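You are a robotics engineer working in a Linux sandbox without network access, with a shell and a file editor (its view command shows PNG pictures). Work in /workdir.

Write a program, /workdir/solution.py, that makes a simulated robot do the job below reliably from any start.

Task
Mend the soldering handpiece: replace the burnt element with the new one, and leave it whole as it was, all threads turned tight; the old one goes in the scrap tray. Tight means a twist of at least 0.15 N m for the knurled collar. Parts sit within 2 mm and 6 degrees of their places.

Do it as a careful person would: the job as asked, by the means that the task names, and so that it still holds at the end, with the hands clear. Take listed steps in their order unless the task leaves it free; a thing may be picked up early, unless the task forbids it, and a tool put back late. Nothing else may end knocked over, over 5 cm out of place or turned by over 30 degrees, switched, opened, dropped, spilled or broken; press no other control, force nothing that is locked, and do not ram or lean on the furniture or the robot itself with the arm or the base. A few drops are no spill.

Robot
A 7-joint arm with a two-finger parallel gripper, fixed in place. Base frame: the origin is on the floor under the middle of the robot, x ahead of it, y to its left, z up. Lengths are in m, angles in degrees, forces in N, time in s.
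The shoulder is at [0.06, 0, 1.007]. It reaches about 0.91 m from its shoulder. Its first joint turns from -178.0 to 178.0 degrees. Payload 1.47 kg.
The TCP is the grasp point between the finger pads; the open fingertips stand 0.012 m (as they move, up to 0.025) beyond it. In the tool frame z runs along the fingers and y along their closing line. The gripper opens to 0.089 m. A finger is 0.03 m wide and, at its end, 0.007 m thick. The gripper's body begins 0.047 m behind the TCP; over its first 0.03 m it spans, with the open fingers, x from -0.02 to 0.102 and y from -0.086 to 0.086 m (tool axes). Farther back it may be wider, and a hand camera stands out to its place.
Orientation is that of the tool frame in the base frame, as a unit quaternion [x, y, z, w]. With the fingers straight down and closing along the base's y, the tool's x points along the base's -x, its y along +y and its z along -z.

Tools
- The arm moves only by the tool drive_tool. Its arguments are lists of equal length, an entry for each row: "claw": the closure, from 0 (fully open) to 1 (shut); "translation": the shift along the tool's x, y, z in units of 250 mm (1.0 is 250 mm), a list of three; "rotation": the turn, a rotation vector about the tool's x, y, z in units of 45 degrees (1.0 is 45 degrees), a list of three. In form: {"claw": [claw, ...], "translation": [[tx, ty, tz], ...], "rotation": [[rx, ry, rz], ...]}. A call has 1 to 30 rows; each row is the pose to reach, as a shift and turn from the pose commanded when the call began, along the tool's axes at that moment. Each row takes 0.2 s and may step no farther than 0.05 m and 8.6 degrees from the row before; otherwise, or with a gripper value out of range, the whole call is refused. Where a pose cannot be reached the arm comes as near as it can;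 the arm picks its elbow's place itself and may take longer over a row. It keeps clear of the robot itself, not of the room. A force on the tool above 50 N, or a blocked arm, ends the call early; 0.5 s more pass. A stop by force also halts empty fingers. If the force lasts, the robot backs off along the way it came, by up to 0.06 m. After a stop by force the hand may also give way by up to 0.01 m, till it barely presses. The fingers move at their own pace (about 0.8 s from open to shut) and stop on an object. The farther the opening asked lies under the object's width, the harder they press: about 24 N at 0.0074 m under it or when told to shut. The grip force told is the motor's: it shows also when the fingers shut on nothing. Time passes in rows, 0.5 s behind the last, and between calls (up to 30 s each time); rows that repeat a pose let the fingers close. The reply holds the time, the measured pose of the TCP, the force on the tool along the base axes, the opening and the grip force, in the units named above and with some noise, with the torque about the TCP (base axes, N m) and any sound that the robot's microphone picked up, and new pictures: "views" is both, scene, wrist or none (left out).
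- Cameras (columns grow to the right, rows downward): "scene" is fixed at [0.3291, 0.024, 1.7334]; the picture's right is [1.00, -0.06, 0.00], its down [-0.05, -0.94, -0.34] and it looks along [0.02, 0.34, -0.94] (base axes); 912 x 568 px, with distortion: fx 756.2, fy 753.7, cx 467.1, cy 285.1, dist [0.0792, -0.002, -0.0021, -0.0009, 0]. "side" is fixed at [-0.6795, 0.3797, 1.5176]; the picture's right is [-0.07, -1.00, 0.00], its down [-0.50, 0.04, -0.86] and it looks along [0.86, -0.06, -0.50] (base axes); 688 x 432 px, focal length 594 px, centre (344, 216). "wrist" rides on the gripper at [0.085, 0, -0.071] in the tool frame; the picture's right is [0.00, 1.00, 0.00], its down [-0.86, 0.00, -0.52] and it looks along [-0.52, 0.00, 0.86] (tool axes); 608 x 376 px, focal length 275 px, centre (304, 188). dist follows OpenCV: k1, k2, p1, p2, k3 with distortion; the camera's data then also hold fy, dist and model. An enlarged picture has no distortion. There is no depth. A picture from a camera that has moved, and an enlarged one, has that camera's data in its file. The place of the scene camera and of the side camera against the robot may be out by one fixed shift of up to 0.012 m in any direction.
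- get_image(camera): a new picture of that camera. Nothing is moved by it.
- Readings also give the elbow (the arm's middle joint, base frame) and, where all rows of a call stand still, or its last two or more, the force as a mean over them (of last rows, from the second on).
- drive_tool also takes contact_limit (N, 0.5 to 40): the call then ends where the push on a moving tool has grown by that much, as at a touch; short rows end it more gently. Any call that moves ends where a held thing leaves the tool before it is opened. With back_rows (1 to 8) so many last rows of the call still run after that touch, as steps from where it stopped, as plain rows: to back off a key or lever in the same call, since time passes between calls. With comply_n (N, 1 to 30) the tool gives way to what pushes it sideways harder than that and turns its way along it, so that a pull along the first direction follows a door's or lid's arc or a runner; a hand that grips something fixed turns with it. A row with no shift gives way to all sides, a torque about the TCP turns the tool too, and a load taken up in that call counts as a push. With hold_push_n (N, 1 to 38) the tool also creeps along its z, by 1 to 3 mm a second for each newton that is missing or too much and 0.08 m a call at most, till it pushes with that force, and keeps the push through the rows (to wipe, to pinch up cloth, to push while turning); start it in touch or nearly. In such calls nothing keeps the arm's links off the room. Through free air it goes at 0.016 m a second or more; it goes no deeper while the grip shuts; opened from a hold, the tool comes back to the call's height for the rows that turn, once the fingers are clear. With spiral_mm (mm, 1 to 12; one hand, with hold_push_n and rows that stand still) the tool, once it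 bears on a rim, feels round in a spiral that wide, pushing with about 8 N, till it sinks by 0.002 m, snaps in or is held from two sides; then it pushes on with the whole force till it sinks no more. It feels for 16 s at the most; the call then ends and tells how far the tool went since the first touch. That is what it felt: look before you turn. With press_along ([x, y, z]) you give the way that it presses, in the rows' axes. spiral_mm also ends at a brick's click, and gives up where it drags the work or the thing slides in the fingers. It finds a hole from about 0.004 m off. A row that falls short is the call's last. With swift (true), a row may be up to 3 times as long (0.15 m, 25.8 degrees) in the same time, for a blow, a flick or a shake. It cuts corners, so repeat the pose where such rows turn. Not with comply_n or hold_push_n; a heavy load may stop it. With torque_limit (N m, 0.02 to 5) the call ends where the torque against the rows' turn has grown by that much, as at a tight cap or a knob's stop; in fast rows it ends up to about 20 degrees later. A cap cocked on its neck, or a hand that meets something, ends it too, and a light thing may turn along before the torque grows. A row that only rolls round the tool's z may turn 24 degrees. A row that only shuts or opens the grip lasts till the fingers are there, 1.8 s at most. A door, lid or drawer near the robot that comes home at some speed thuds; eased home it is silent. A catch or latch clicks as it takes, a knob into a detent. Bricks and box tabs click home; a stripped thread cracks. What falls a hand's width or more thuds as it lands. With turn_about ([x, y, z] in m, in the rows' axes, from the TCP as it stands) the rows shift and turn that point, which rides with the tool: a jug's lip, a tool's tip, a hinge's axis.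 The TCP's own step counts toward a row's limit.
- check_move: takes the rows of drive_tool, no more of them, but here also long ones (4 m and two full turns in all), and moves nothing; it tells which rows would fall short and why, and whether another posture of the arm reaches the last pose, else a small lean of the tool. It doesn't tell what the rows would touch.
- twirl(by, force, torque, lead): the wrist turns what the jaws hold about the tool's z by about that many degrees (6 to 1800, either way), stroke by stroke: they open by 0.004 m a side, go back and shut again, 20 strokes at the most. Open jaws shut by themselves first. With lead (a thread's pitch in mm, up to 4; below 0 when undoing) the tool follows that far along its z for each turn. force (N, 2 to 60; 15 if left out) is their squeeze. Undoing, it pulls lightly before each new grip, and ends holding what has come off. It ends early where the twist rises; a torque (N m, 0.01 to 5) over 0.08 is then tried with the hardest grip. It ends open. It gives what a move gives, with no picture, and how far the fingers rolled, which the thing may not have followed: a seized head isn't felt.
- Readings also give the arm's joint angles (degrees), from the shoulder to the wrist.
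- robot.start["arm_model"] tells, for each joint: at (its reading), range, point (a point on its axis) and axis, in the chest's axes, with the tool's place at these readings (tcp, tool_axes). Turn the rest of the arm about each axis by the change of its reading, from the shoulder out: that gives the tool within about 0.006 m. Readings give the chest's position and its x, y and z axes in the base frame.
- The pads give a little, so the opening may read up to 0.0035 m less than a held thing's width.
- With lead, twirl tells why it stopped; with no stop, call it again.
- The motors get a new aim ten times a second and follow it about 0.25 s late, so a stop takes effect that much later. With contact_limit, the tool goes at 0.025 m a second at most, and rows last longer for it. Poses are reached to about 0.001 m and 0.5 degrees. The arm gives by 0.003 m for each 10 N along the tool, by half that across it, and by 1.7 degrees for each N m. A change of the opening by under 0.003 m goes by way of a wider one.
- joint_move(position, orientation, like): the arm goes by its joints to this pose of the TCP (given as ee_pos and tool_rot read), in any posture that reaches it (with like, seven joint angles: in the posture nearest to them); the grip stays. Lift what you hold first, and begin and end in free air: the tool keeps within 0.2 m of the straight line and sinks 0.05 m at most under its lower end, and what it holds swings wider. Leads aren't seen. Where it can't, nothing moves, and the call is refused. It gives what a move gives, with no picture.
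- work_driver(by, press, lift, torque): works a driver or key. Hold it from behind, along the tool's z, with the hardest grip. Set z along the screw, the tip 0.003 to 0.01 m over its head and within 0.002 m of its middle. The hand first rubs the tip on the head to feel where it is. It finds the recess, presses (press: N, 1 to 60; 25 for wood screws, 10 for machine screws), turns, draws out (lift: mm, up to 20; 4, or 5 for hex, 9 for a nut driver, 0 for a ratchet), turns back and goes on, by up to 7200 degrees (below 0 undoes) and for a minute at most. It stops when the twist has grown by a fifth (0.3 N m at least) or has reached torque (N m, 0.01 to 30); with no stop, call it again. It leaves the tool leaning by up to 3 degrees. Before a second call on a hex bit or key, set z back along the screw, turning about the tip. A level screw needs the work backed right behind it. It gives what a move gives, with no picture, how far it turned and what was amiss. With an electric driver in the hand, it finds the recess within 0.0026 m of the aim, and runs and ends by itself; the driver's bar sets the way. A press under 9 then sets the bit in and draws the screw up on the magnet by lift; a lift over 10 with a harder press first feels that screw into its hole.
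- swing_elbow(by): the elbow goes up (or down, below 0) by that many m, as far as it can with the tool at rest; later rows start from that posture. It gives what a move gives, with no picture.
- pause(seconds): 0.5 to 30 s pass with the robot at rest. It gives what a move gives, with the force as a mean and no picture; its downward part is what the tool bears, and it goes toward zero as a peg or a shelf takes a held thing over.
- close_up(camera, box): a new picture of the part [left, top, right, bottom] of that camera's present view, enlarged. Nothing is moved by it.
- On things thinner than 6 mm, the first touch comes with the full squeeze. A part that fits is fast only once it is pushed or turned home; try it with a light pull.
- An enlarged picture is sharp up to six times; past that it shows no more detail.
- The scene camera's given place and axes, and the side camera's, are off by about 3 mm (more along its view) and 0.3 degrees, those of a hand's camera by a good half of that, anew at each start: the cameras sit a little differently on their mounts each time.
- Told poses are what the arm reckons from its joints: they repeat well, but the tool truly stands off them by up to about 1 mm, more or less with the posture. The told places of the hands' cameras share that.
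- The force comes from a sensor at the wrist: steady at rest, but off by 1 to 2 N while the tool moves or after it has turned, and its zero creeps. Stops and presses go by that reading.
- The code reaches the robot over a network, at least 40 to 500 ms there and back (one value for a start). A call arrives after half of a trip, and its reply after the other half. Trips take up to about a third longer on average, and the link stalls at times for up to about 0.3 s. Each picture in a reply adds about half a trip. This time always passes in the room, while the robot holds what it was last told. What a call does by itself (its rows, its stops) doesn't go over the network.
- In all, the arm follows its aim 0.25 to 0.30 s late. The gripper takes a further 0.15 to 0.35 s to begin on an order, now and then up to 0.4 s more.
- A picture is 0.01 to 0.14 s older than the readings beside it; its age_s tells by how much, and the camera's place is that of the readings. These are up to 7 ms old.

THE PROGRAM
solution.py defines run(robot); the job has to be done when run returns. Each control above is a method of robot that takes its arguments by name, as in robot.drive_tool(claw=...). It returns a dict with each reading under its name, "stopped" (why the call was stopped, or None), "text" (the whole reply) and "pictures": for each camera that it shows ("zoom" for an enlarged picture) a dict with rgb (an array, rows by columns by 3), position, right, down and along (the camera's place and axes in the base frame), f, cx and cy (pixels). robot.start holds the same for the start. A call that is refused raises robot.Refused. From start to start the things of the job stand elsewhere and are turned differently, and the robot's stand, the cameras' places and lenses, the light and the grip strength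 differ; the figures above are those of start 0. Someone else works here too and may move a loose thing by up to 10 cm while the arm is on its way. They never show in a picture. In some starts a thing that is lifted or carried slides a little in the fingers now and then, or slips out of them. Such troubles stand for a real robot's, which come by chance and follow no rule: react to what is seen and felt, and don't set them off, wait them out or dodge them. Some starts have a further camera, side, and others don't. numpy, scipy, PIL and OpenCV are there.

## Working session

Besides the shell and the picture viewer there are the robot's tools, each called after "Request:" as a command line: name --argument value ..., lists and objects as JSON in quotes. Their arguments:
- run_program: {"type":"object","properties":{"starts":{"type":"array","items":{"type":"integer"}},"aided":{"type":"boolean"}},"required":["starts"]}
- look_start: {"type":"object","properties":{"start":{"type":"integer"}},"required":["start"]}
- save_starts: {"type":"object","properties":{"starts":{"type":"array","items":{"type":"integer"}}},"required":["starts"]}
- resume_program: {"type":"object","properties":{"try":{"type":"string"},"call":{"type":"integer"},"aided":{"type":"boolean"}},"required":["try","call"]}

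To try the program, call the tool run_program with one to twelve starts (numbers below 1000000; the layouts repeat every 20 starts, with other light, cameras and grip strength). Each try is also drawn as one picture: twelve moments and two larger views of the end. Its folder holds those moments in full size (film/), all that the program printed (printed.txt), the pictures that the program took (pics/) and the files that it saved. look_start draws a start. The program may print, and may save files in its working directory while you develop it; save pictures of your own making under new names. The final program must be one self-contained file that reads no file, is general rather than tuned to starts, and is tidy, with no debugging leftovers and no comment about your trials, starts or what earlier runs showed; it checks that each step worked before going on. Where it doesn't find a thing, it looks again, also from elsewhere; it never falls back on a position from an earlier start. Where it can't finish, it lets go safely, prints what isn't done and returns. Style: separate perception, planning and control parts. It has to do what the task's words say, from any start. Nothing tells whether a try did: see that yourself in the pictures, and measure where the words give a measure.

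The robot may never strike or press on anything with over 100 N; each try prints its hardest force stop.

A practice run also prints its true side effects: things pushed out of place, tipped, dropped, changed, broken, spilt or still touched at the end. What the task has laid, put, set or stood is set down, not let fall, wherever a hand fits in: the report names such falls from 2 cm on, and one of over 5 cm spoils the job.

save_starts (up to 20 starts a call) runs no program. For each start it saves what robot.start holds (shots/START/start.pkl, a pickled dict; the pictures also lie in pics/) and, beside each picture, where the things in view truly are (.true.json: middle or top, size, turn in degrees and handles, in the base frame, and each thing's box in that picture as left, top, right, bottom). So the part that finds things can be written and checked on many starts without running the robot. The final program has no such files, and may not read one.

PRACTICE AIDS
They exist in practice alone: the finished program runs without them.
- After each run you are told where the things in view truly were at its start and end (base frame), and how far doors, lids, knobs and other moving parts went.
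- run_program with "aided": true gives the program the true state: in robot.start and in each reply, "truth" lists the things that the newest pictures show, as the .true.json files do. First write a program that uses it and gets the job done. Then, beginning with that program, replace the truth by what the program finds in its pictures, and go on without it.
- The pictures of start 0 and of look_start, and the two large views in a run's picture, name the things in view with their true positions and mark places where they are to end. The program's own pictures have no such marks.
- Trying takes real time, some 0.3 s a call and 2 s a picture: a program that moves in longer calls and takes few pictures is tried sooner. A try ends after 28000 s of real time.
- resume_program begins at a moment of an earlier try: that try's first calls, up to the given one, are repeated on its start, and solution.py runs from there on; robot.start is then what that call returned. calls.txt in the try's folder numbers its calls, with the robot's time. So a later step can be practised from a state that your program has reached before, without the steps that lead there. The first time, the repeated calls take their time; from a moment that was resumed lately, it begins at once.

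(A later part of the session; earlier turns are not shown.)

View /workdir/m.png

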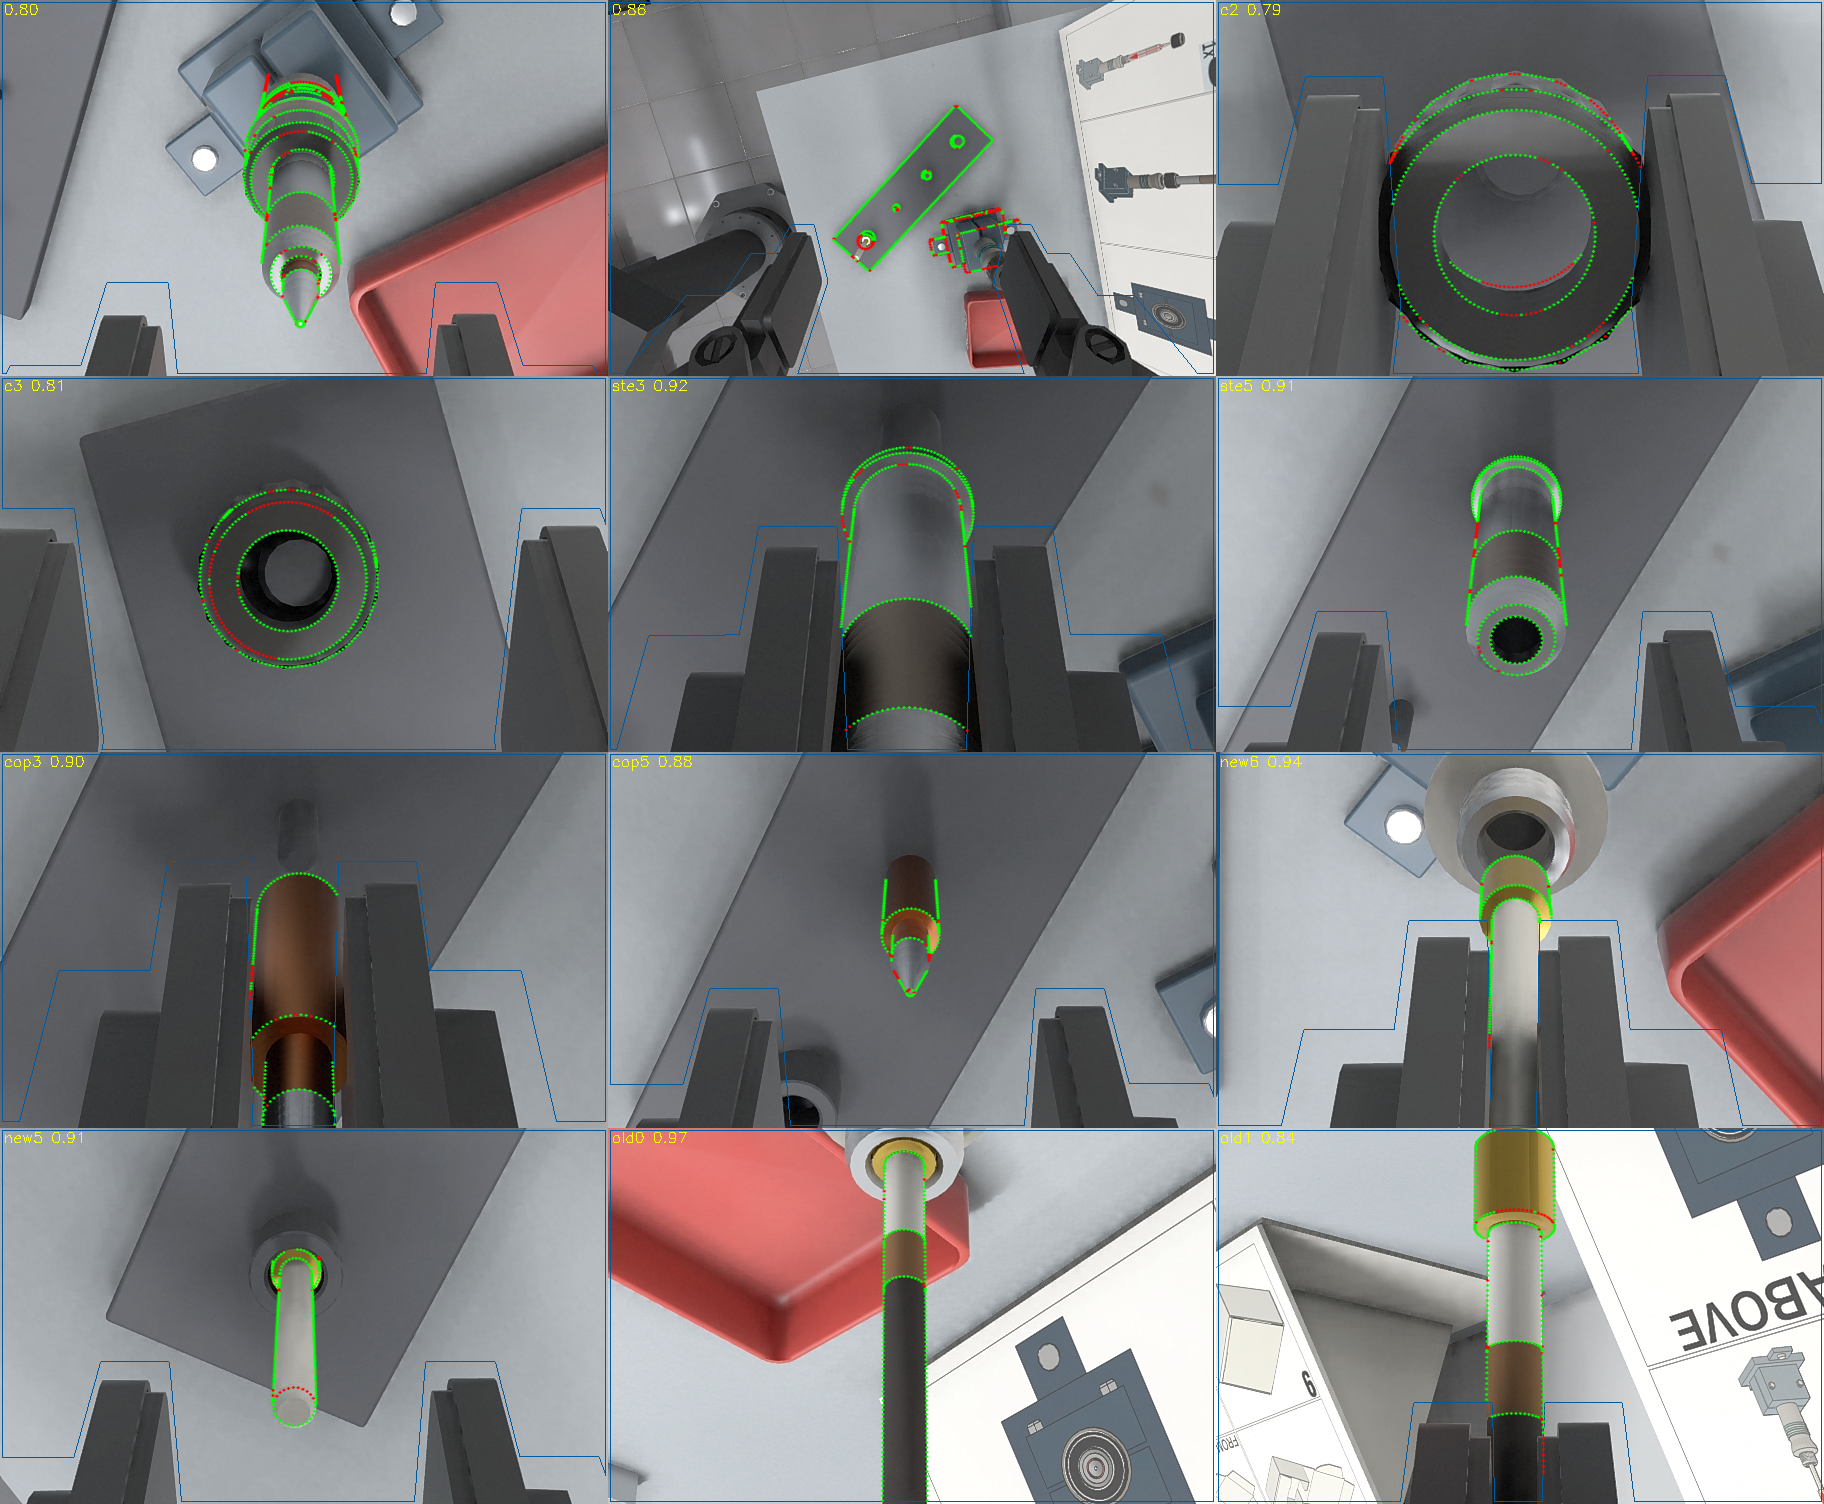

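```bash
cd /workdir && ls -la . src dev runs | head -100 && cat src/a_model.py
```

```text
.:
total 9392
drwxr-xr-x  8 agent agent    4096 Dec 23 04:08 .
drwxr-xr-x 22 root  root     4096 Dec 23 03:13 ..
drwxr-xr-x  2 agent agent    4096 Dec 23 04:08 dev
-rw-r--r--  1 agent agent 3311040 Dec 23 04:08 m.png
-rw-r--r--  1 agent agent 3111325 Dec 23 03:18 m0.png
-rw-r--r--  1 agent agent 3147970 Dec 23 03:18 m1.png
drwxr-xr-x  2 agent agent    4096 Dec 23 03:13 pics
drwxr-xr-x 18 agent agent    4096 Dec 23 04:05 runs
drwxr-xr-x 22 agent agent    4096 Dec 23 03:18 shots
-rw-r--r--  1 agent agent    5534 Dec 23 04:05 solution.py
drwxr-xr-x  2 agent agent    4096 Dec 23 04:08 src
drwxr-xr-x  3 agent agent    4096 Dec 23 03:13 start0

dev:
total 80
drwxr-xr-x 2 agent agent 4096 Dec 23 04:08 .
drwxr-xr-x 8 agent agent 4096 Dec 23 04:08 ..
-rw-r--r-- 1 agent agent 5040 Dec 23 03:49 base.py
-rw-r--r-- 1 agent agent  883 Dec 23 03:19 e1.py
-rw-r--r-- 1 agent agent  875 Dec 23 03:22 e2.py
-rw-r--r-- 1 agent agent 1056 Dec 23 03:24 e3.py
-rw-r--r-- 1 agent agent 2136 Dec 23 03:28 e4.py
-rw-r--r-- 1 agent agent 2710 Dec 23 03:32 e5.py
-rw-r--r-- 1 agent agent 6573 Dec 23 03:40 e6.py
-rw-r--r-- 1 agent agent 1198 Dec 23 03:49 e7.py
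-rw-r--r-- 1 agent agent 3175 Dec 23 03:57 e8.py
-rw-r--r-- 1 agent agent  494 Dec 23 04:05 e9.py
-rw-r--r-- 1 agent agent  415 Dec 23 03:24 geo.py
-rw-r--r-- 1 agent agent  644 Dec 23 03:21 mont.py
-rw-r--r-- 1 agent agent 1061 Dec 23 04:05 rect.py
-rw-r--r-- 1 agent agent  751 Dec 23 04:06 rect2.py
-rw-r--r-- 1 agent agent 1387 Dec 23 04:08 t1.py
-rw-r--r-- 1 agent agent 1420 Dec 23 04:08 tl.py

runs:
total 72
drwxr-xr-x 18 agent agent 4096 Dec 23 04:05 .
drwxr-xr-x  8 agent agent 4096 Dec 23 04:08 ..
drwxr-xr-x  4 agent agent 4096 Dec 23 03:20 002_start0
drwxr-xr-x  4 agent agent 4096 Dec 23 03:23 003_start0
drwxr-xr-x  4 agent agent 4096 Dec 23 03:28 004_start0
drwxr-xr-x  4 agent agent 4096 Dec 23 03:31 005_start0
drwxr-xr-x  4 agent agent 4096 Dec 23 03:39 006_start0
drwxr-xr-x  4 agent agent 4096 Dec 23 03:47 007_start23
drwxr-xr-x  4 agent agent 4096 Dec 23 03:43 007_start24
drwxr-xr-x  4 agent agent 4096 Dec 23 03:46 007_start26
drwxr-xr-x  4 agent agent 4096 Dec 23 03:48 007_start29
drwxr-xr-x  4 agent agent 4096 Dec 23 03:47 007_start30
drwxr-xr-x  4 agent agent 4096 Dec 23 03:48 007_start34
drwxr-xr-x  4 agent agent 4096 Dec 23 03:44 007_start35
drwxr-xr-x  4 agent agent 4096 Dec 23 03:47 007_start39
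drwxr-xr-x  4 agent agent 4096 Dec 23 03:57 008_start23
drwxr-xr-x  4 agent agent 4096 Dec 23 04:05 009_start0
drwxr-xr-x  4 agent agent 4096 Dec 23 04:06 010_start0

src:
total 36
drwxr-xr-x 2 agent agent  4096 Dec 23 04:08 .
drwxr-xr-x 8 agent agent  4096 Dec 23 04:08 ..
-rw-r--r-- 1 agent agent 12652 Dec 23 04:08 a_model.py
-rw-r--r-- 1 agent agent  9426 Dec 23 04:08 b_fit.py
"""Mend the soldering handpiece: swap the burnt element for the new one.

The file has five parts: the shapes of the things, perception (finding them in pictures),
planning (where the hand can go), control (moving and feeling) and the job's steps.
Lengths are in m unless marked as mm, angles in degrees.
"""
import math
from functools import cached_property

import cv2
import numpy as np
from scipy.spatial.transform import Rotation

MM = 0.001
EX, EY, UP = np.eye(3)


class Trouble(Exception):
    """A step has not worked; it may be tried again."""


class Slipped(Trouble):
    """The part is no longer between the fingers."""


class GiveUp(Exception):
    """The job cannot be finished."""


def unit(v):
    v = np.asarray(v, float)
    return v / np.maximum(np.linalg.norm(v, axis=-1, keepdims=True), 1e-12)


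def level(v):
    return np.array([v[0], v[1], 0.0])


def at_height(point, z):
    return np.array([point[0], point[1], z])


def heading(v):
    return math.degrees(math.atan2(v[1], v[0]))


def wrapped(angle):
    return (angle + 180.0) % 360.0 - 180.0


def turn(axis, angle):
    return Rotation.from_rotvec(unit(axis) * math.radians(angle)).as_matrix()


def angle_between(a, b):
    return math.degrees(math.acos(np.clip(unit(a) @ unit(b), -1.0, 1.0)))


class Pose:
    """A place and the three axes of a frame, as the columns of R."""

    def __init__(self, p, R=None):
        self.p = np.array(p, float)
        self.R = np.eye(3) if R is None else np.array(R, float)

    @classmethod
    def along(cls, p, axis):
        z = unit(axis)
        x = unit(np.cross(EY if abs(z[1]) < 0.9 else UP, z))
        return cls(p, np.column_stack([x, np.cross(z, x), z]))

    @property
    def axis(self):
        return self.R[:, 2]

    def __matmul__(self, other):
        return Pose(self.apply(other.p), self.R @ other.R)

    def inverse(self):
        return Pose(-self.p @ self.R, self.R.T)

    def apply(self, points):
        return np.asarray(points) @ self.R.T + self.p

    def local(self, points):
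        return (np.asarray(points) - self.p) @ self.R

    def shifted(self, by):
        return Pose(self.p + by, self.R)

    def turned(self, rotation, pivot):
        return Pose(pivot + rotation @ (self.p - pivot), rotation @ self.R)

    def angle_to(self, other):
        return math.degrees(Rotation.from_matrix(self.R.T @ other.R).magnitude())


# ----------------------------------------------------------------------------------------------
# Shapes
# ----------------------------------------------------------------------------------------------

class Lathe:
    """A round body. Its outside, bore and visible rings are (height, radius) pairs in mm."""

    def __init__(self, outside, rings, bore=((0, 0), (1, 0))):
        self.outside = np.array(outside, float) * MM
        self.rings = np.array(rings, float) * MM
        self.bore = np.array(bore, float) * MM
        self.length = self.outside[-1, 0]
        self.radius = self.outside[:, 1].max()

    def radius_at(self, height):
        return np.interp(height, *self.outside.T)

    def contour(self, eye, step):
        """Points and tangents of the rings, and of the sides as they are seen from eye."""
        points, tangents = [], []
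        away, bearing = math.hypot(eye[0], eye[1]), math.atan2(eye[1], eye[0])
        for (z0, r0), (z1, r1) in zip(self.outside, self.outside[1:]):
            if z1 - z0 < 1.5 * MM:
                continue
            grazing = (r0 + (eye[2] - z0) * (r1 - r0) / (z1 - z0)) / max(away, 1e-6)
            for side in (-1, 1) if abs(grazing) < 1 else ():
                a = bearing + side * math.acos(grazing)
                out = np.array([math.cos(a), math.sin(a), 0.0])
                line, along = sample_line(out * r0 + UP * z0, out * r1 + UP * z1, step)
                points.append(line)
                tangents.append(along)
        for z, r in self.rings:
            a = np.linspace(0, 2 * math.pi, max(12, int(8 * r / step)), endpoint=False)
            points.append(np.column_stack([r * np.cos(a), r * np.sin(a), np.full(len(a), z)]))
            tangents.append(np.column_stack([-np.sin(a), np.cos(a), np.zeros(len(a))]))
        return np.vstack(points), np.vstack(tangents)

    def hides(self, points, eye):
        """Which of the points lie behind or inside the body."""
        rays = unit(eye - points)
        flat = np.maximum((rays[:, :2] ** 2).sum(1), 1e-9)
        nearest = -(points[:, :2] * rays[:, :2]).sum(1) / flat
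        miss = ((points[:, :2] + rays[:, :2] * nearest[:, None]) ** 2).sum(1)
        half = np.sqrt(np.maximum(self.radius ** 2 - miss, 0) / flat)
        ends = (np.array([[0.0], [self.length]]) - points[:, 2]) / (rays[:, 2] + 1e-9)
        first = np.maximum(np.maximum(nearest - half, ends.min(0)), 0)
        last = np.minimum(nearest + half, ends.max(0))
        steps = first[:, None] + (last - first)[:, None] * np.linspace(0, 1, 30)
        probes = points[:, None] + rays[:, None] * steps[..., None]
        r, z, skin = np.hypot(probes[..., 0], probes[..., 1]), probes[..., 2], 0.08 * MM
        outer = np.minimum(self.radius_at(z - skin), self.radius_at(z + skin)) - skin
        inner = np.interp(z, *self.bore.T)
        solid = (r < outer) & (r >= inner + skin * (inner > 0))
        return (solid & (z > skin) & (z < self.length - skin)).any(1) & (last > first)

    def skin(self):
        """Points that cover the outside, for clearance checks."""
        z = np.linspace(0, self.length, int(self.length / (4 * MM)) + 2)[:, None]
        a = np.linspace(0, 2 * math.pi, 12, endpoint=False)
        r = self.radius_at(z)
        return np.stack([r * np.cos(a), r * np.sin(a), z + 0 * a], -1).reshape(-1, 3)


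class Block:
    """A box that stands on its frame's origin; its sizes are in mm."""

    def __init__(self, length, width, height):
        self.high = np.array([length / 2, width / 2, height]) * MM
        self.low = -level(self.high)

    def sides(self):
        corners = np.array([[1, -1, 0], [1, 1, 0], [-1, 1, 0], [-1, -1, 0]]) * self.high
        return zip(corners, np.roll(corners, -1, 0))

    def contour(self, eye, step):
        lines = [sample_line(a + UP * z, b + UP * z, step)
                 for a, b in self.sides() for z in (0.0, self.high[2])
                 if z > 0 or (eye - a) @ (a + b) > 0]
        return np.vstack([line[0] for line in lines]), np.vstack([line[1] for line in lines])

    def hides(self, points, eye):
        rays = unit(eye - points) + 1e-9
        ends = np.stack([self.low + 0.2 * MM - points, self.high - 0.2 * MM - points]) / rays
        return ends.max(0).min(1) > np.maximum(ends.min(0).max(1), 0)

    def skin(self):
        heights = np.arange(self.high[2], 0, -8 * MM)
        return np.vstack([sample_line(a + UP * z, b + UP * z, 4 * MM)[0]
                          for a, b in self.sides() for z in heights])


def sample_line(a, b, step):
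    count = max(1, int(np.linalg.norm(b - a) / step))
    points = a + (b - a) * ((np.arange(count) + 0.5) / count)[:, None]
    return points, np.tile(unit(b - a), (count, 1))


class Thing:
    """Shapes that move as one; pieces are (shape, offset) pairs in the frame given by pose."""

    def __init__(self, pieces, pose, middle=(0, 0, 0)):
        self.pieces, self.pose, self.middle = pieces, pose, np.array(middle, float)

    @property
    def centre(self):
        return self.pose.apply(self.middle)

    def placed(self, pose):
        return Thing(self.pieces, pose, self.middle)

    def moved(self, twist):
        """The thing shifted by twist[:3] and turned about its centre by twist[3:] (radians)."""
        rotation = Rotation.from_rotvec(twist[3:]).as_matrix()
        return self.placed(self.pose.turned(rotation, self.centre).shifted(twist[:3]))

    def hides(self, points, eye):
        points, eye = self.pose.local(points), self.pose.local(eye)
        return np.any([shape.hides(points - at, eye - at) for shape, at in self.pieces], axis=0)

    def contour(self, eye, step, others=()):
        """The visible edge points and their tangents, in the base frame."""
        drawn = [(*shape.contour(self.pose.local(eye) - at, step), at) for shape, at in self.pieces]
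        points = self.pose.apply(np.vstack([p + at for p, _, at in drawn]))
        tangents = np.vstack([t for _, t, _ in drawn]) @ self.pose.R.T
        seen = ~np.any([thing.hides(points, eye) for thing in (self, *others)], axis=0)
        return points[seen], tangents[seen]

    def skin(self):
        return self.pose.apply(np.vstack([shape.skin() + at for shape, at in self.pieces]))


class Part:
    """A part of the handpiece. Heights are in mm.

    seat: its foot over the bench when fitted; mouth: the same where it begins to go on;
    grip: where the fingertips take it, over its foot; peg: its place on the rest;
    paint: (from, to, colour) bands that tell it from other things.
    """

    def __init__(self, name, shape, seat, mouth, grip, peg, paint):
        self.name, self.shape, self.peg, self.paint = name, shape, peg, paint
        self.seat, self.mouth, self.grip = seat * MM, mouth * MM, grip * MM
        self.length = shape.length
        self.width = 2 * float(shape.radius_at(self.grip + 3 * MM))

    def at(self, pose):
        return Thing([(self.shape, np.zeros(3))], pose, UP * self.length / 2)


ELEMENT_OUTSIDE = [(0, 3.7), (0.8, 4.5), (11.2, 4.5), (12, 3.7), (12.01, 3), (69.2, 3), (70, 2.2)]
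ELEMENT_RINGS = [(0.8, 4.5), (11.2, 4.5), (12.01, 3), (69.4, 2.85)]
NEW = Part('new element', Lathe(ELEMENT_OUTSIDE, ELEMENT_RINGS),
           seat=100, mouth=112, grip=42, peg=0, paint=[(2, 10, 'warm'), (35, 66, 'pale')])
OLD = Part('burnt element', Lathe(ELEMENT_OUTSIDE, ELEMENT_RINGS + [(26, 3), (34, 3)]),
           seat=100, mouth=112, grip=42, peg=None, paint=[(2, 10, 'warm'), (37, 66, 'dark')])
BIT = Part('soldering bit',
           Lathe([(0, 5), (32, 5), (32.01, 3.1), (44, 3.1), (56, 0.55)],
                 [(0, 5), (32, 5), (41, 3.1), (56, 0.55)]),
           seat=142, mouth=170, grip=16, peg=1, paint=[(2, 30, 'warm'), (43, 50, 'steel')])
BARREL = Part('barrel',
              Lathe([(0, 8.8), (2, 8.8), (2.01, 7.2), (63, 7.2), (66, 5.4)],
                    [(0, 8.8), (2, 8.8), (2.01, 7.2), (40, 7.2), (60, 7.2), (66, 5.4), (66, 3.6)]),
              seat=112, mouth=174, grip=36, peg=2, paint=[(6, 36, 'steel'), (42, 58, 'brown')])
COLLAR = Part('collar',
              Lathe([(0, 13), (1, 13.8), (14, 13.8), (16, 12.1)],
                    [(1, 13.8), (14, 13.8), (16, 12.1), (16, 7.75), (0, 9.8)],
                    bore=[(0, 9.8), (9, 9.4), (9.01, 7.75), (16, 7.75)]),
              seat=105, mouth=169, grip=4, peg=3, paint=[(2, 14, 'dark')])

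HANDLE = Lathe([(0, 12.5), (66, 12.8), (84, 12), (95, 14.9), (97, 14.9), (100, 10.5), (100.01, 9),
                (110.5, 9), (112, 8)],
               [(67.5, 13.3), (69.7, 13), (72.5, 13.3), (74.7, 13), (77.5, 13.3), (79.7, 13),
                (97, 14.9), (112, 8)])
HOLDER = [(Block(76, 58, 8), np.zeros(3)), (Block(116, 20, 4), np.zeros(3)),
          (Block(52, 46, 45), np.zeros(3))]
TRAY = Block(130, 90, 28)
TRAY_FLOOR = 4 * MM
PLATE = Block(220, 60, 12)
PEGS = [Lathe([(0, 9), (14, 9)], [(0, 9), (14, 9)], bore=[(0, 5), (14, 5.7)]),
        Lathe([(0, 2.9), (15, 2.9), (16, 2)], [(0, 2.9), (16, 2)]),
        Lathe([(0, 5), (19, 5), (20, 4)], [(0, 5), (20, 4)]),
        Lathe([(0, 7.2), (9, 7.2), (10, 6.2)], [(0, 7.2), (10, 6.2)])]
PEG_PLACES = [np.array([x, 0, 12]) * MM for x in np.linspace(-80, 80, 4)]

FINGERTIP = np.array([0, 0, 25]) * MM
CAMERA_PLACE = np.array([85, 0, -71]) * MM


def finger_boxes(opening):
    """The fingers and their links as (low, high) corners in the tool frame."""
    y = opening / 2 / MM
    z = float(np.interp(opening / MM, [0, 13, 28, 40, 62, 89], [24.3, 25.2, 25, 24.2, 20.5, 12.5]))
    side = np.array([[(-15, y, z - 40), (15, y + 7, z)],
                     [(-15, y + 2, z - 50), (15, y + 15, z - 16)],
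                     [(-15, y + 2, z - 72), (15, y + 26, z - 33)],
                     [(-7, y + 20, -75), (7, min(y + 52, 86), z - 52)]]) * MM
    return np.concatenate([side, np.sort(side * [1, -1, 1], axis=1)])


HAND_BOXES = np.array([[(-27, -52, -80), (28, 52, -46)],
                       [(-38, -52, -290), (38, 52, -80)],
                       [(-57, -18, -118), (-33, 18, -81)],
                       [(72, -15, -100), (110, 15, -62)],
                       [(36, -6, -128), (80, 6, -88)]]) * MM


def box_corners(boxes):
    picks = np.array([[i, j, k] for i in (0, 1) for j in (0, 1) for k in (0, 1)])
    return boxes[:, picks, np.arange(3)]
```

```bash
cd /workdir && cat src/b_fit.py && cat dev/base.py && cat dev/tl.py
```

```text
# ----------------------------------------------------------------------------------------------
# Perception
# ----------------------------------------------------------------------------------------------

class View:
    """A picture of the hand's camera; mount corrects the camera's told place, in tool axes."""

    DIRECTIONS = 12

    def __init__(self, picture, tool, opening, mount):
        self.rgb = np.asarray(picture['rgb'])[..., :3]
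        self.size = np.array(self.rgb.shape[1::-1])
        self.axes = unit([picture['right'], picture['down'], picture['along']])
        self.f = float(picture['f'])
        self.middle = np.array([picture['cx'], picture['cy']]) - 0.5
        self.told_eye = np.array(picture['position'], float)
        self.tool, self.opening, self.mount = tool, opening, mount

    @property
    def eye(self):
        return self.told_eye + self.tool.R @ self.mount

    def project(self, points):
        d = (np.asarray(points) - self.eye) @ self.axes.T
        return self.middle + self.f * d[..., :2] / np.maximum(d[..., 2:], 5 * MM)

    def on_plane(self, pixel, z):
        ray = np.append((np.asarray(pixel) - self.middle) / self.f, 1.0) @ self.axes
        return self.eye + ray * (z - self.eye[2]) / min(ray[2], -0.05)

    def pixel_size(self, point):
        return max((point - self.eye) @ self.axes[2], 0.02) / self.f

    @cached_property
    def clear(self):
        """The pixels that the fingers leave free."""
        mask = np.ones(self.rgb.shape[:2], np.uint8)
        boxes = finger_boxes(self.opening) + np.array([[[-1, -0.1, -1], [1, 0.1, 1]]]) * MM
        for corners in box_corners(boxes):
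            outline = np.clip(self.project(self.tool.apply(corners)), -2e4, 2e4)
            cv2.fillConvexPoly(mask, cv2.convexHull(outline.round().astype(np.int32)), 0)
        return cv2.erode(mask, np.ones((5, 5), np.uint8), borderValue=0)

    def shows(self, pixels):
        u, v = np.clip(pixels.round().astype(int), 0, self.size - 1).T
        return self.clear[v, u] > 0

    @cached_property
    def smooth(self):
        return cv2.GaussianBlur(self.rgb.astype(np.float32), (0, 0), 1.2)

    @cached_property
    def gradient(self):
        """Slopes along u and v of brightness and of two colour differences, in units of noise."""
        mix = np.array([[1, 1, 1], [0.9, -0.9, 0], [0.5, 0.5, -1]], np.float32) / 3
        planes = cv2.transform(self.smooth, mix)
        slopes = np.stack([cv2.Sobel(planes, cv2.CV_32F, *d, scale=1 / 8) for d in ((1, 0), (0, 1))])
        noise = np.percentile(np.hypot(*slopes[:, ::3, ::3]), 40, axis=(0, 1))
        return slopes / np.maximum(noise, 0.12).astype(np.float32)

    @cached_property
    def edge_distance(self):
        """For each direction of an edge's normal, every pixel's distance to such an edge."""
        strongest = np.hypot(*self.gradient).argmax(-1)[None, ..., None]
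        du, dv = np.take_along_axis(self.gradient, strongest, -1)[..., 0]
        edges = cv2.Canny((du * 20).astype(np.int16), (dv * 20).astype(np.int16), 70, 110,
                          L2gradient=True) * self.clear > 0
        direction = np.arctan2(dv, du) / math.pi * self.DIRECTIONS
        half = self.DIRECTIONS / 2
        near = [np.abs((direction - k + half) % self.DIRECTIONS - half) < 1.3
                for k in range(self.DIRECTIONS)]
        return np.stack([np.minimum(cv2.distanceTransform((~(edges & n)).astype(np.uint8),
                                                          cv2.DIST_L2, 3), 99) for n in near])

    def colours(self, pixels):
        return sample(self.smooth, pixels[None])[0]


def sample(image, pixels):
    return cv2.remap(image, pixels.astype(np.float32), None, cv2.INTER_LINEAR)


def shifts(*moves):
    """Freedoms of a fit: each is a vector as long as the search reaches."""
    return [np.concatenate([move, np.zeros(3)]) for move in moves]


def turns(angle, *axes):
    return [np.concatenate([np.zeros(3), axis * math.radians(angle)]) for axis in axes]


class Outline:
    """A thing's edges as they should appear in a view, and how each freedom moves them."""

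    def __init__(self, view, thing, freedoms=(), others=()):
        step = max(5 * view.pixel_size(thing.centre), 0.6 * MM)
        points, tangents = thing.contour(view.eye, min(step, 3 * MM), others)
        shown = view.shows(view.project(points))
        points, tangents = points[shown], tangents[shown]
        self.view, self.pixels = view, view.project(points)
        self.normals = unit(view.project(points + 1e-4 * tangents) - self.pixels)[:, ::-1] * [1, -1]
        direction = np.arctan2(self.normals[:, 1], self.normals[:, 0]) / math.pi * View.DIRECTIONS
        self.directions = direction.round().astype(int) % View.DIRECTIONS
        moves = [twist[:3] + np.cross(twist[3:], points - thing.centre) for twist in freedoms]
        self.flow = np.array([(view.project(points + 0.01 * m) - self.pixels) * 100 for m in moves])

    def agreement(self, amounts, tolerance):
        """For each trial move, how many of the points come near an edge of their direction."""
        pixels = self.pixels + np.tensordot(amounts, self.flow, 1)
        pixels = np.clip(pixels + 0.5, 0, self.view.size - 1).astype(np.int32)
        distance = self.view.edge_distance[self.directions, pixels[..., 1], pixels[..., 0]]
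        return (1 / (1 + (distance / tolerance) ** 2)).sum(1)

    def edge_offsets(self, reach):
        """For each point, how far along its normal the clearest near edge is, and its weight."""
        offsets = np.arange(-reach - 0.5, reach + 0.6, 0.5)
        pixels = self.pixels[:, None] + self.normals[:, None] * offsets[:, None]
        du, dv = (sample(slope, pixels) for slope in self.view.gradient)
        across = du * self.normals[:, :1, None] + dv * self.normals[:, 1:, None]
        along = du * self.normals[:, 1:, None] - dv * self.normals[:, :1, None]
        strength = np.linalg.norm(across, axis=-1)
        left, mid, right = strength[:, :-2], strength[:, 1:-1], strength[:, 2:]
        skew = np.linalg.norm(along, axis=-1)[:, 1:-1]
        peak = (mid >= left) & (mid > right) & (mid > 3.5) & (mid > 1.7 * skew)
        merit = peak * np.sqrt(mid) * np.exp(-0.5 * (offsets[1:-1] / reach) ** 2)
        best = np.arange(len(merit)), merit.argmax(1)
        bend = np.maximum(2 * mid[best] - left[best] - right[best], 1e-6)
        fraction = np.clip(0.25 * (right[best] - left[best]) / bend, -0.25, 0.25)
        return offsets[1:-1][best[1]] + fraction, peak[best] * mid[best] / (mid[best] + 6)


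def outlines(views, thing, freedoms=(), others=()):
    drawn = [Outline(view, thing, freedoms, others) for view in views]
    return [outline for outline in drawn if len(outline.pixels) >= 12]


def support(views, thing, others=()):
    """The share of the thing's visible outline that lies on edges in the pictures."""
    found = [outline.edge_offsets(2.0)[1] > 0 for outline in outlines(views, thing, (), others)]
    return float(np.concatenate(found).mean()) if found else 0.0


def search(views, thing, freedoms, others=()):
    """The best place of the thing within the reach of its freedoms, by narrowing trials."""
    drawn = outlines(views, thing, freedoms, others)
    if not drawn:
        return thing
    count = sum(len(outline.pixels) for outline in drawn)
    across = np.hstack([(outline.flow * outline.normals).sum(-1) for outline in drawn])
    stiffness, modes = np.linalg.eigh(across @ across.T / count)
    pixels_per_unit = np.sqrt(np.maximum(stiffness, 1e-6))
    chance = np.random.default_rng(0)
    trials = chance.uniform(-1, 1, (min(6 ** len(freedoms) * 20, 4000), len(freedoms)))
    trials[:len(trials) // 4] *= 0.3
    trials[0] = 0
    for tolerance in (6.0, 4.0, 2.5, 1.5, 1.2):
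        merit = sum(outline.agreement(trials, tolerance) for outline in drawn) / count
        best = trials[np.argsort(0.02 * (trials ** 2).mean(1) - merit)[:40]]
        spread = np.minimum(0.7 * tolerance / pixels_per_unit, 0.3)
        children = np.repeat(best, 20, 0) + chance.normal(size=(800, len(spread))) * spread @ modes.T
        trials = np.vstack([best, np.clip(children, -1.1, 1.1)])
    return thing.moved(best[0] @ np.array(freedoms))


def refine(views, thing, freedoms, others=()):
    """The thing drawn onto the nearest edges, by robust least squares."""
    for reach in (4.0, 3.0, 2.5, 2.0):
        drawn = outlines(views, thing, freedoms, others)
        if not drawn:
            break
        flow = np.hstack([(outline.flow * outline.normals).sum(-1) for outline in drawn]).T
        offsets, weights = np.hstack([outline.edge_offsets(reach) for outline in drawn])
        amounts = np.zeros(len(freedoms))
        for _ in range(4):
            trust = weights / (1 + ((offsets - flow @ amounts) / (0.4 * reach)) ** 2)
            amounts = np.linalg.solve(flow.T * trust @ flow + 8 * np.eye(len(amounts)),
                                      flow.T @ (trust * offsets))
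        thing = thing.moved(amounts @ np.array(freedoms))
    return thing


def fit(views, thing, freedoms, others=()):
    """The thing as the pictures show it, and the share of its outline that they bear out."""
    rough = search(views, thing, freedoms, others)
    rough = search(views, rough, [0.3 * twist for twist in freedoms], others)
    found = refine(views, rough, freedoms, others)
    return found, support(views, found, others)
import math, pickle
import numpy as np, cv2
from scipy.spatial.transform import Rotation as Rot
np.set_printoptions(precision=4, suppress=True, linewidth=200)
UP = np.array([0, 0, 1.0])
def tool_frame(yaw, tilt=0.0):
    a = math.radians(yaw)
    x = np.array([math.cos(a), math.sin(a), 0]); z = np.array([0, 0, -1.0])
    R = np.column_stack([x, np.cross(z, x), z])
    return R @ Rot.from_rotvec([0, -math.radians(tilt), 0]).as_matrix()
def claw_for(w): return float(np.interp(w, [0, .0059, .0128, .0281, .04, .0448, .0619, .0887], [1, .93, .85, .68, .55, .5, .3, 0]))
TIP = np.array([0, 0, 0.025])
class Arm:
    watch = ('collar',)
    def __init__(s, robot):
        s.r = robot; s.take(robot.start); s.cp, s.cR = s.p.copy(), s.R.copy()
        s.claw = 1.0 if s.o['finger_force'] > 5 else claw_for(s.o['width'])
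    def take(s, o):
        s.o = o
        s.p = np.array(o['ee_pos']); s.R = Rot.from_quat(o['tool_rot']).as_matrix()
        return o
    def rows(s, poses, **kw):
        for k in range(0, len(poses), 30):
            ch = poses[k:k + 30]
            o = s.take(s.r.drive_tool(claw=[s.claw] * len(ch), translation=[list(s.cR.T @ (p - s.cp) / .25) for p, R in ch],
                       rotation=[list(Rot.from_matrix(s.cR.T @ R).as_rotvec() / (math.pi / 4)) for p, R in ch], **kw))
            if o['stopped'] or 'hold_push_n' in kw or 'comply_n' in kw:
                s.cp, s.cR = s.p.copy(), s.R.copy(); break
            s.cp, s.cR = ch[-1]
        return o
    def move(s, p, R=None, w=None, step=0.04, ang=8.0, hold=0, **kw):
        R = s.cR if R is None else R
        if w is not None: s.claw = claw_for(w)
        p0, R0 = s.cp, s.cR
        t = np.array(p) - p0; rv = Rot.from_matrix(R0.T @ R).as_rotvec()
        n = max(1, math.ceil(np.linalg.norm(t) / step), math.ceil(np.degrees(np.linalg.norm(rv)) / ang))
        fr = [min(1, (i + 1) / n) for i in range(n + hold)]
        o = s.rows([(p0 + t * f, R0 @ Rot.from_rotvec(rv * f).as_matrix()) for f in fr], **kw)
        if o['stopped'] and 'contact_limit' in kw:
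            s.cp = p0 + t * ((s.p - p0) @ t) / (t @ t); s.cR = R
        return o
    def tip(s, X, R=None, **kw):
        R = s.cR if R is None else R
        return s.move(np.array(X) - R @ TIP, R, **kw)
    def turn(s, X, deg, dz=0, ang=8.0, **kw):
        n = math.ceil(abs(deg) / ang); X = np.array(X); ps = []
        for i in range(1, n + 1):
            Q = Rot.from_rotvec(UP * math.radians(deg) * i / n).as_matrix()
            ps.append((X + Q @ (s.cp - X) + UP * dz * i / n, Q @ s.cR))
        return s.rows(ps, **kw)
    def grip(s, w):
        s.claw = claw_for(w)
        return s.rows([(s.cp, s.cR)] * 2)
    def say(s, tag):
        o = s.o; tip = s.p + s.R @ TIP
        extra = [l for l in o['text'].split('\n') if l.split(':')[0] not in ('time_s', 'ee_pos', 'tool_rot', 'contact_force', 'moment', 'width', 'finger_force', 'joint angles', 'elbow', 'chest position', 'chest axes', "joints allow a turn about the tool's z of")]
        print(tag, 'z %.4f' % tip[2], 'err', np.round((s.p - s.cp) * 1000, 1), 'F', o['contact_force'], 'Mz', o['moment'][2], 'w', o['width'], o['finger_force'], *[e.split('; the commanded')[0].replace('the force on the tool changed by as much as was asked','touch')[:300] for e in extra if not e.startswith('mean')])
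    def pic(s, name, cam='wrist', box=None):
        o = s.r.get_image(camera=cam) if box is None else s.r.close_up(camera=cam, box=[int(round(b)) for b in box])
        P = list(o['pictures'].values())[0]
        P['ee'] = (s.p, s.R); P['truth'] = o.get('truth')
        pickle.dump(P, open(name + '.pkl', 'wb'))
        if s.watch: print('   pic', name, *['%s %s y%d t%d' % (t['name'][:5], t['centre'], t['yaw'], t['tilt']) for t in (P['truth'] or []) if any(k in t['name'] for k in s.watch)])
        return P
    def zoom(s, name, X, half=50):
        pc = s.p + s.R @ [0.085, 0, -0.071]
        d = s.R.T @ (np.array(X) - pc)
        z = d @ [-0.515, 0, 0.857]
        u = 304 + 274.6 * d[1] / z; v = 188 + 274.6 * (d @ [-0.857, 0, -0.515]) / z
        return s.pic(name, box=[max(0,u - half), max(0,v - half * 376 / 608), min(608,u + half), min(376,v + half * 376 / 608)])
    def side(s, name, X, half=60):
        P = s.r.start['pictures'].get('side') or s.r.get_image(camera='side')['pictures']['side']
        d = np.array(X) - P['position']; z = d @ P['along']
        u = P['cx'] + P['f'] * (d @ P['right']) / z; v = P['cy'] + P['f'] * (d @ P['down']) / z
        return s.pic(name, 'side', [u - half, v - half * .62, u + half, v + half * .62])
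    def look_at(s, X, yaw, tilt, dist):
        R = tool_frame(yaw, tilt)
        ray = np.array([-0.3, 0, 0.954])
        return s.move(np.array(X) - R @ (np.array([0.085, 0, -0.071]) + dist * ray), R)
def T(o): return {t['name']: t for t in o['truth']}
def at(X, z): return np.array([X[0], X[1], z])
def radial(X): return math.degrees(math.atan2(X[1], X[0] - 0.06))
_log = open('log.txt', 'w')
import builtins
def print(*a): builtins.print(*a, file=_log, flush=True)
import sys, pickle, glob, time, json
for f in sorted(glob.glob('/workdir/src/*.py')): exec(compile(open(f).read(), f, 'exec'))
np.set_printoptions(precision=2, suppress=True, linewidth=200)
def oldview(f, opening, mount=np.zeros(3)):
    P = pickle.load(open(f, 'rb')); v = View(P, Pose(*P['ee']), opening, mount); v.truth = {t['name']: t for t in P['truth'] or []}; return v
def overlay(view, things, text='', others=(), g=0.7):
    im = (255 * (view.rgb[:, :, ::-1] / 255.) ** g).astype(np.uint8).copy()
    cs, _ = cv2.findContours(view.clear, cv2.RETR_LIST, cv2.CHAIN_APPROX_NONE); cv2.drawContours(im, cs, -1, (160, 90, 0), 1)
    for t in things:
        o = Outline(view, t, (), others)
        if len(o.pixels) == 0: continue
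        w = o.edge_offsets(2.0)[1]
        for p, k in zip(o.pixels, w): cv2.circle(im, tuple((p * 16).round().astype(int)), 12, (0, 255, 0) if k else (0, 0, 255), -1, cv2.LINE_AA, 4)
    cv2.putText(im, text, (3, 14), 0, .5, (0, 255, 255), 1)
    return im
def montage(ims, cols=3, out='/workdir/m.png', sc=1):
    ims = [cv2.resize(i, (int(608 * sc), int(376 * sc)), interpolation=cv2.INTER_AREA) for i in ims]
    while len(ims) % cols: ims.append(ims[0] * 0)
    cv2.imwrite(out, np.vstack([np.hstack(ims[i:i + cols]) for i in range(0, len(ims), cols)]))
TN = {NEW: 'new element', OLD: 'burnt element', BIT: 'copper soldering bit', BARREL: 'steel barrel', COLLAR: 'knurled collar'}
```

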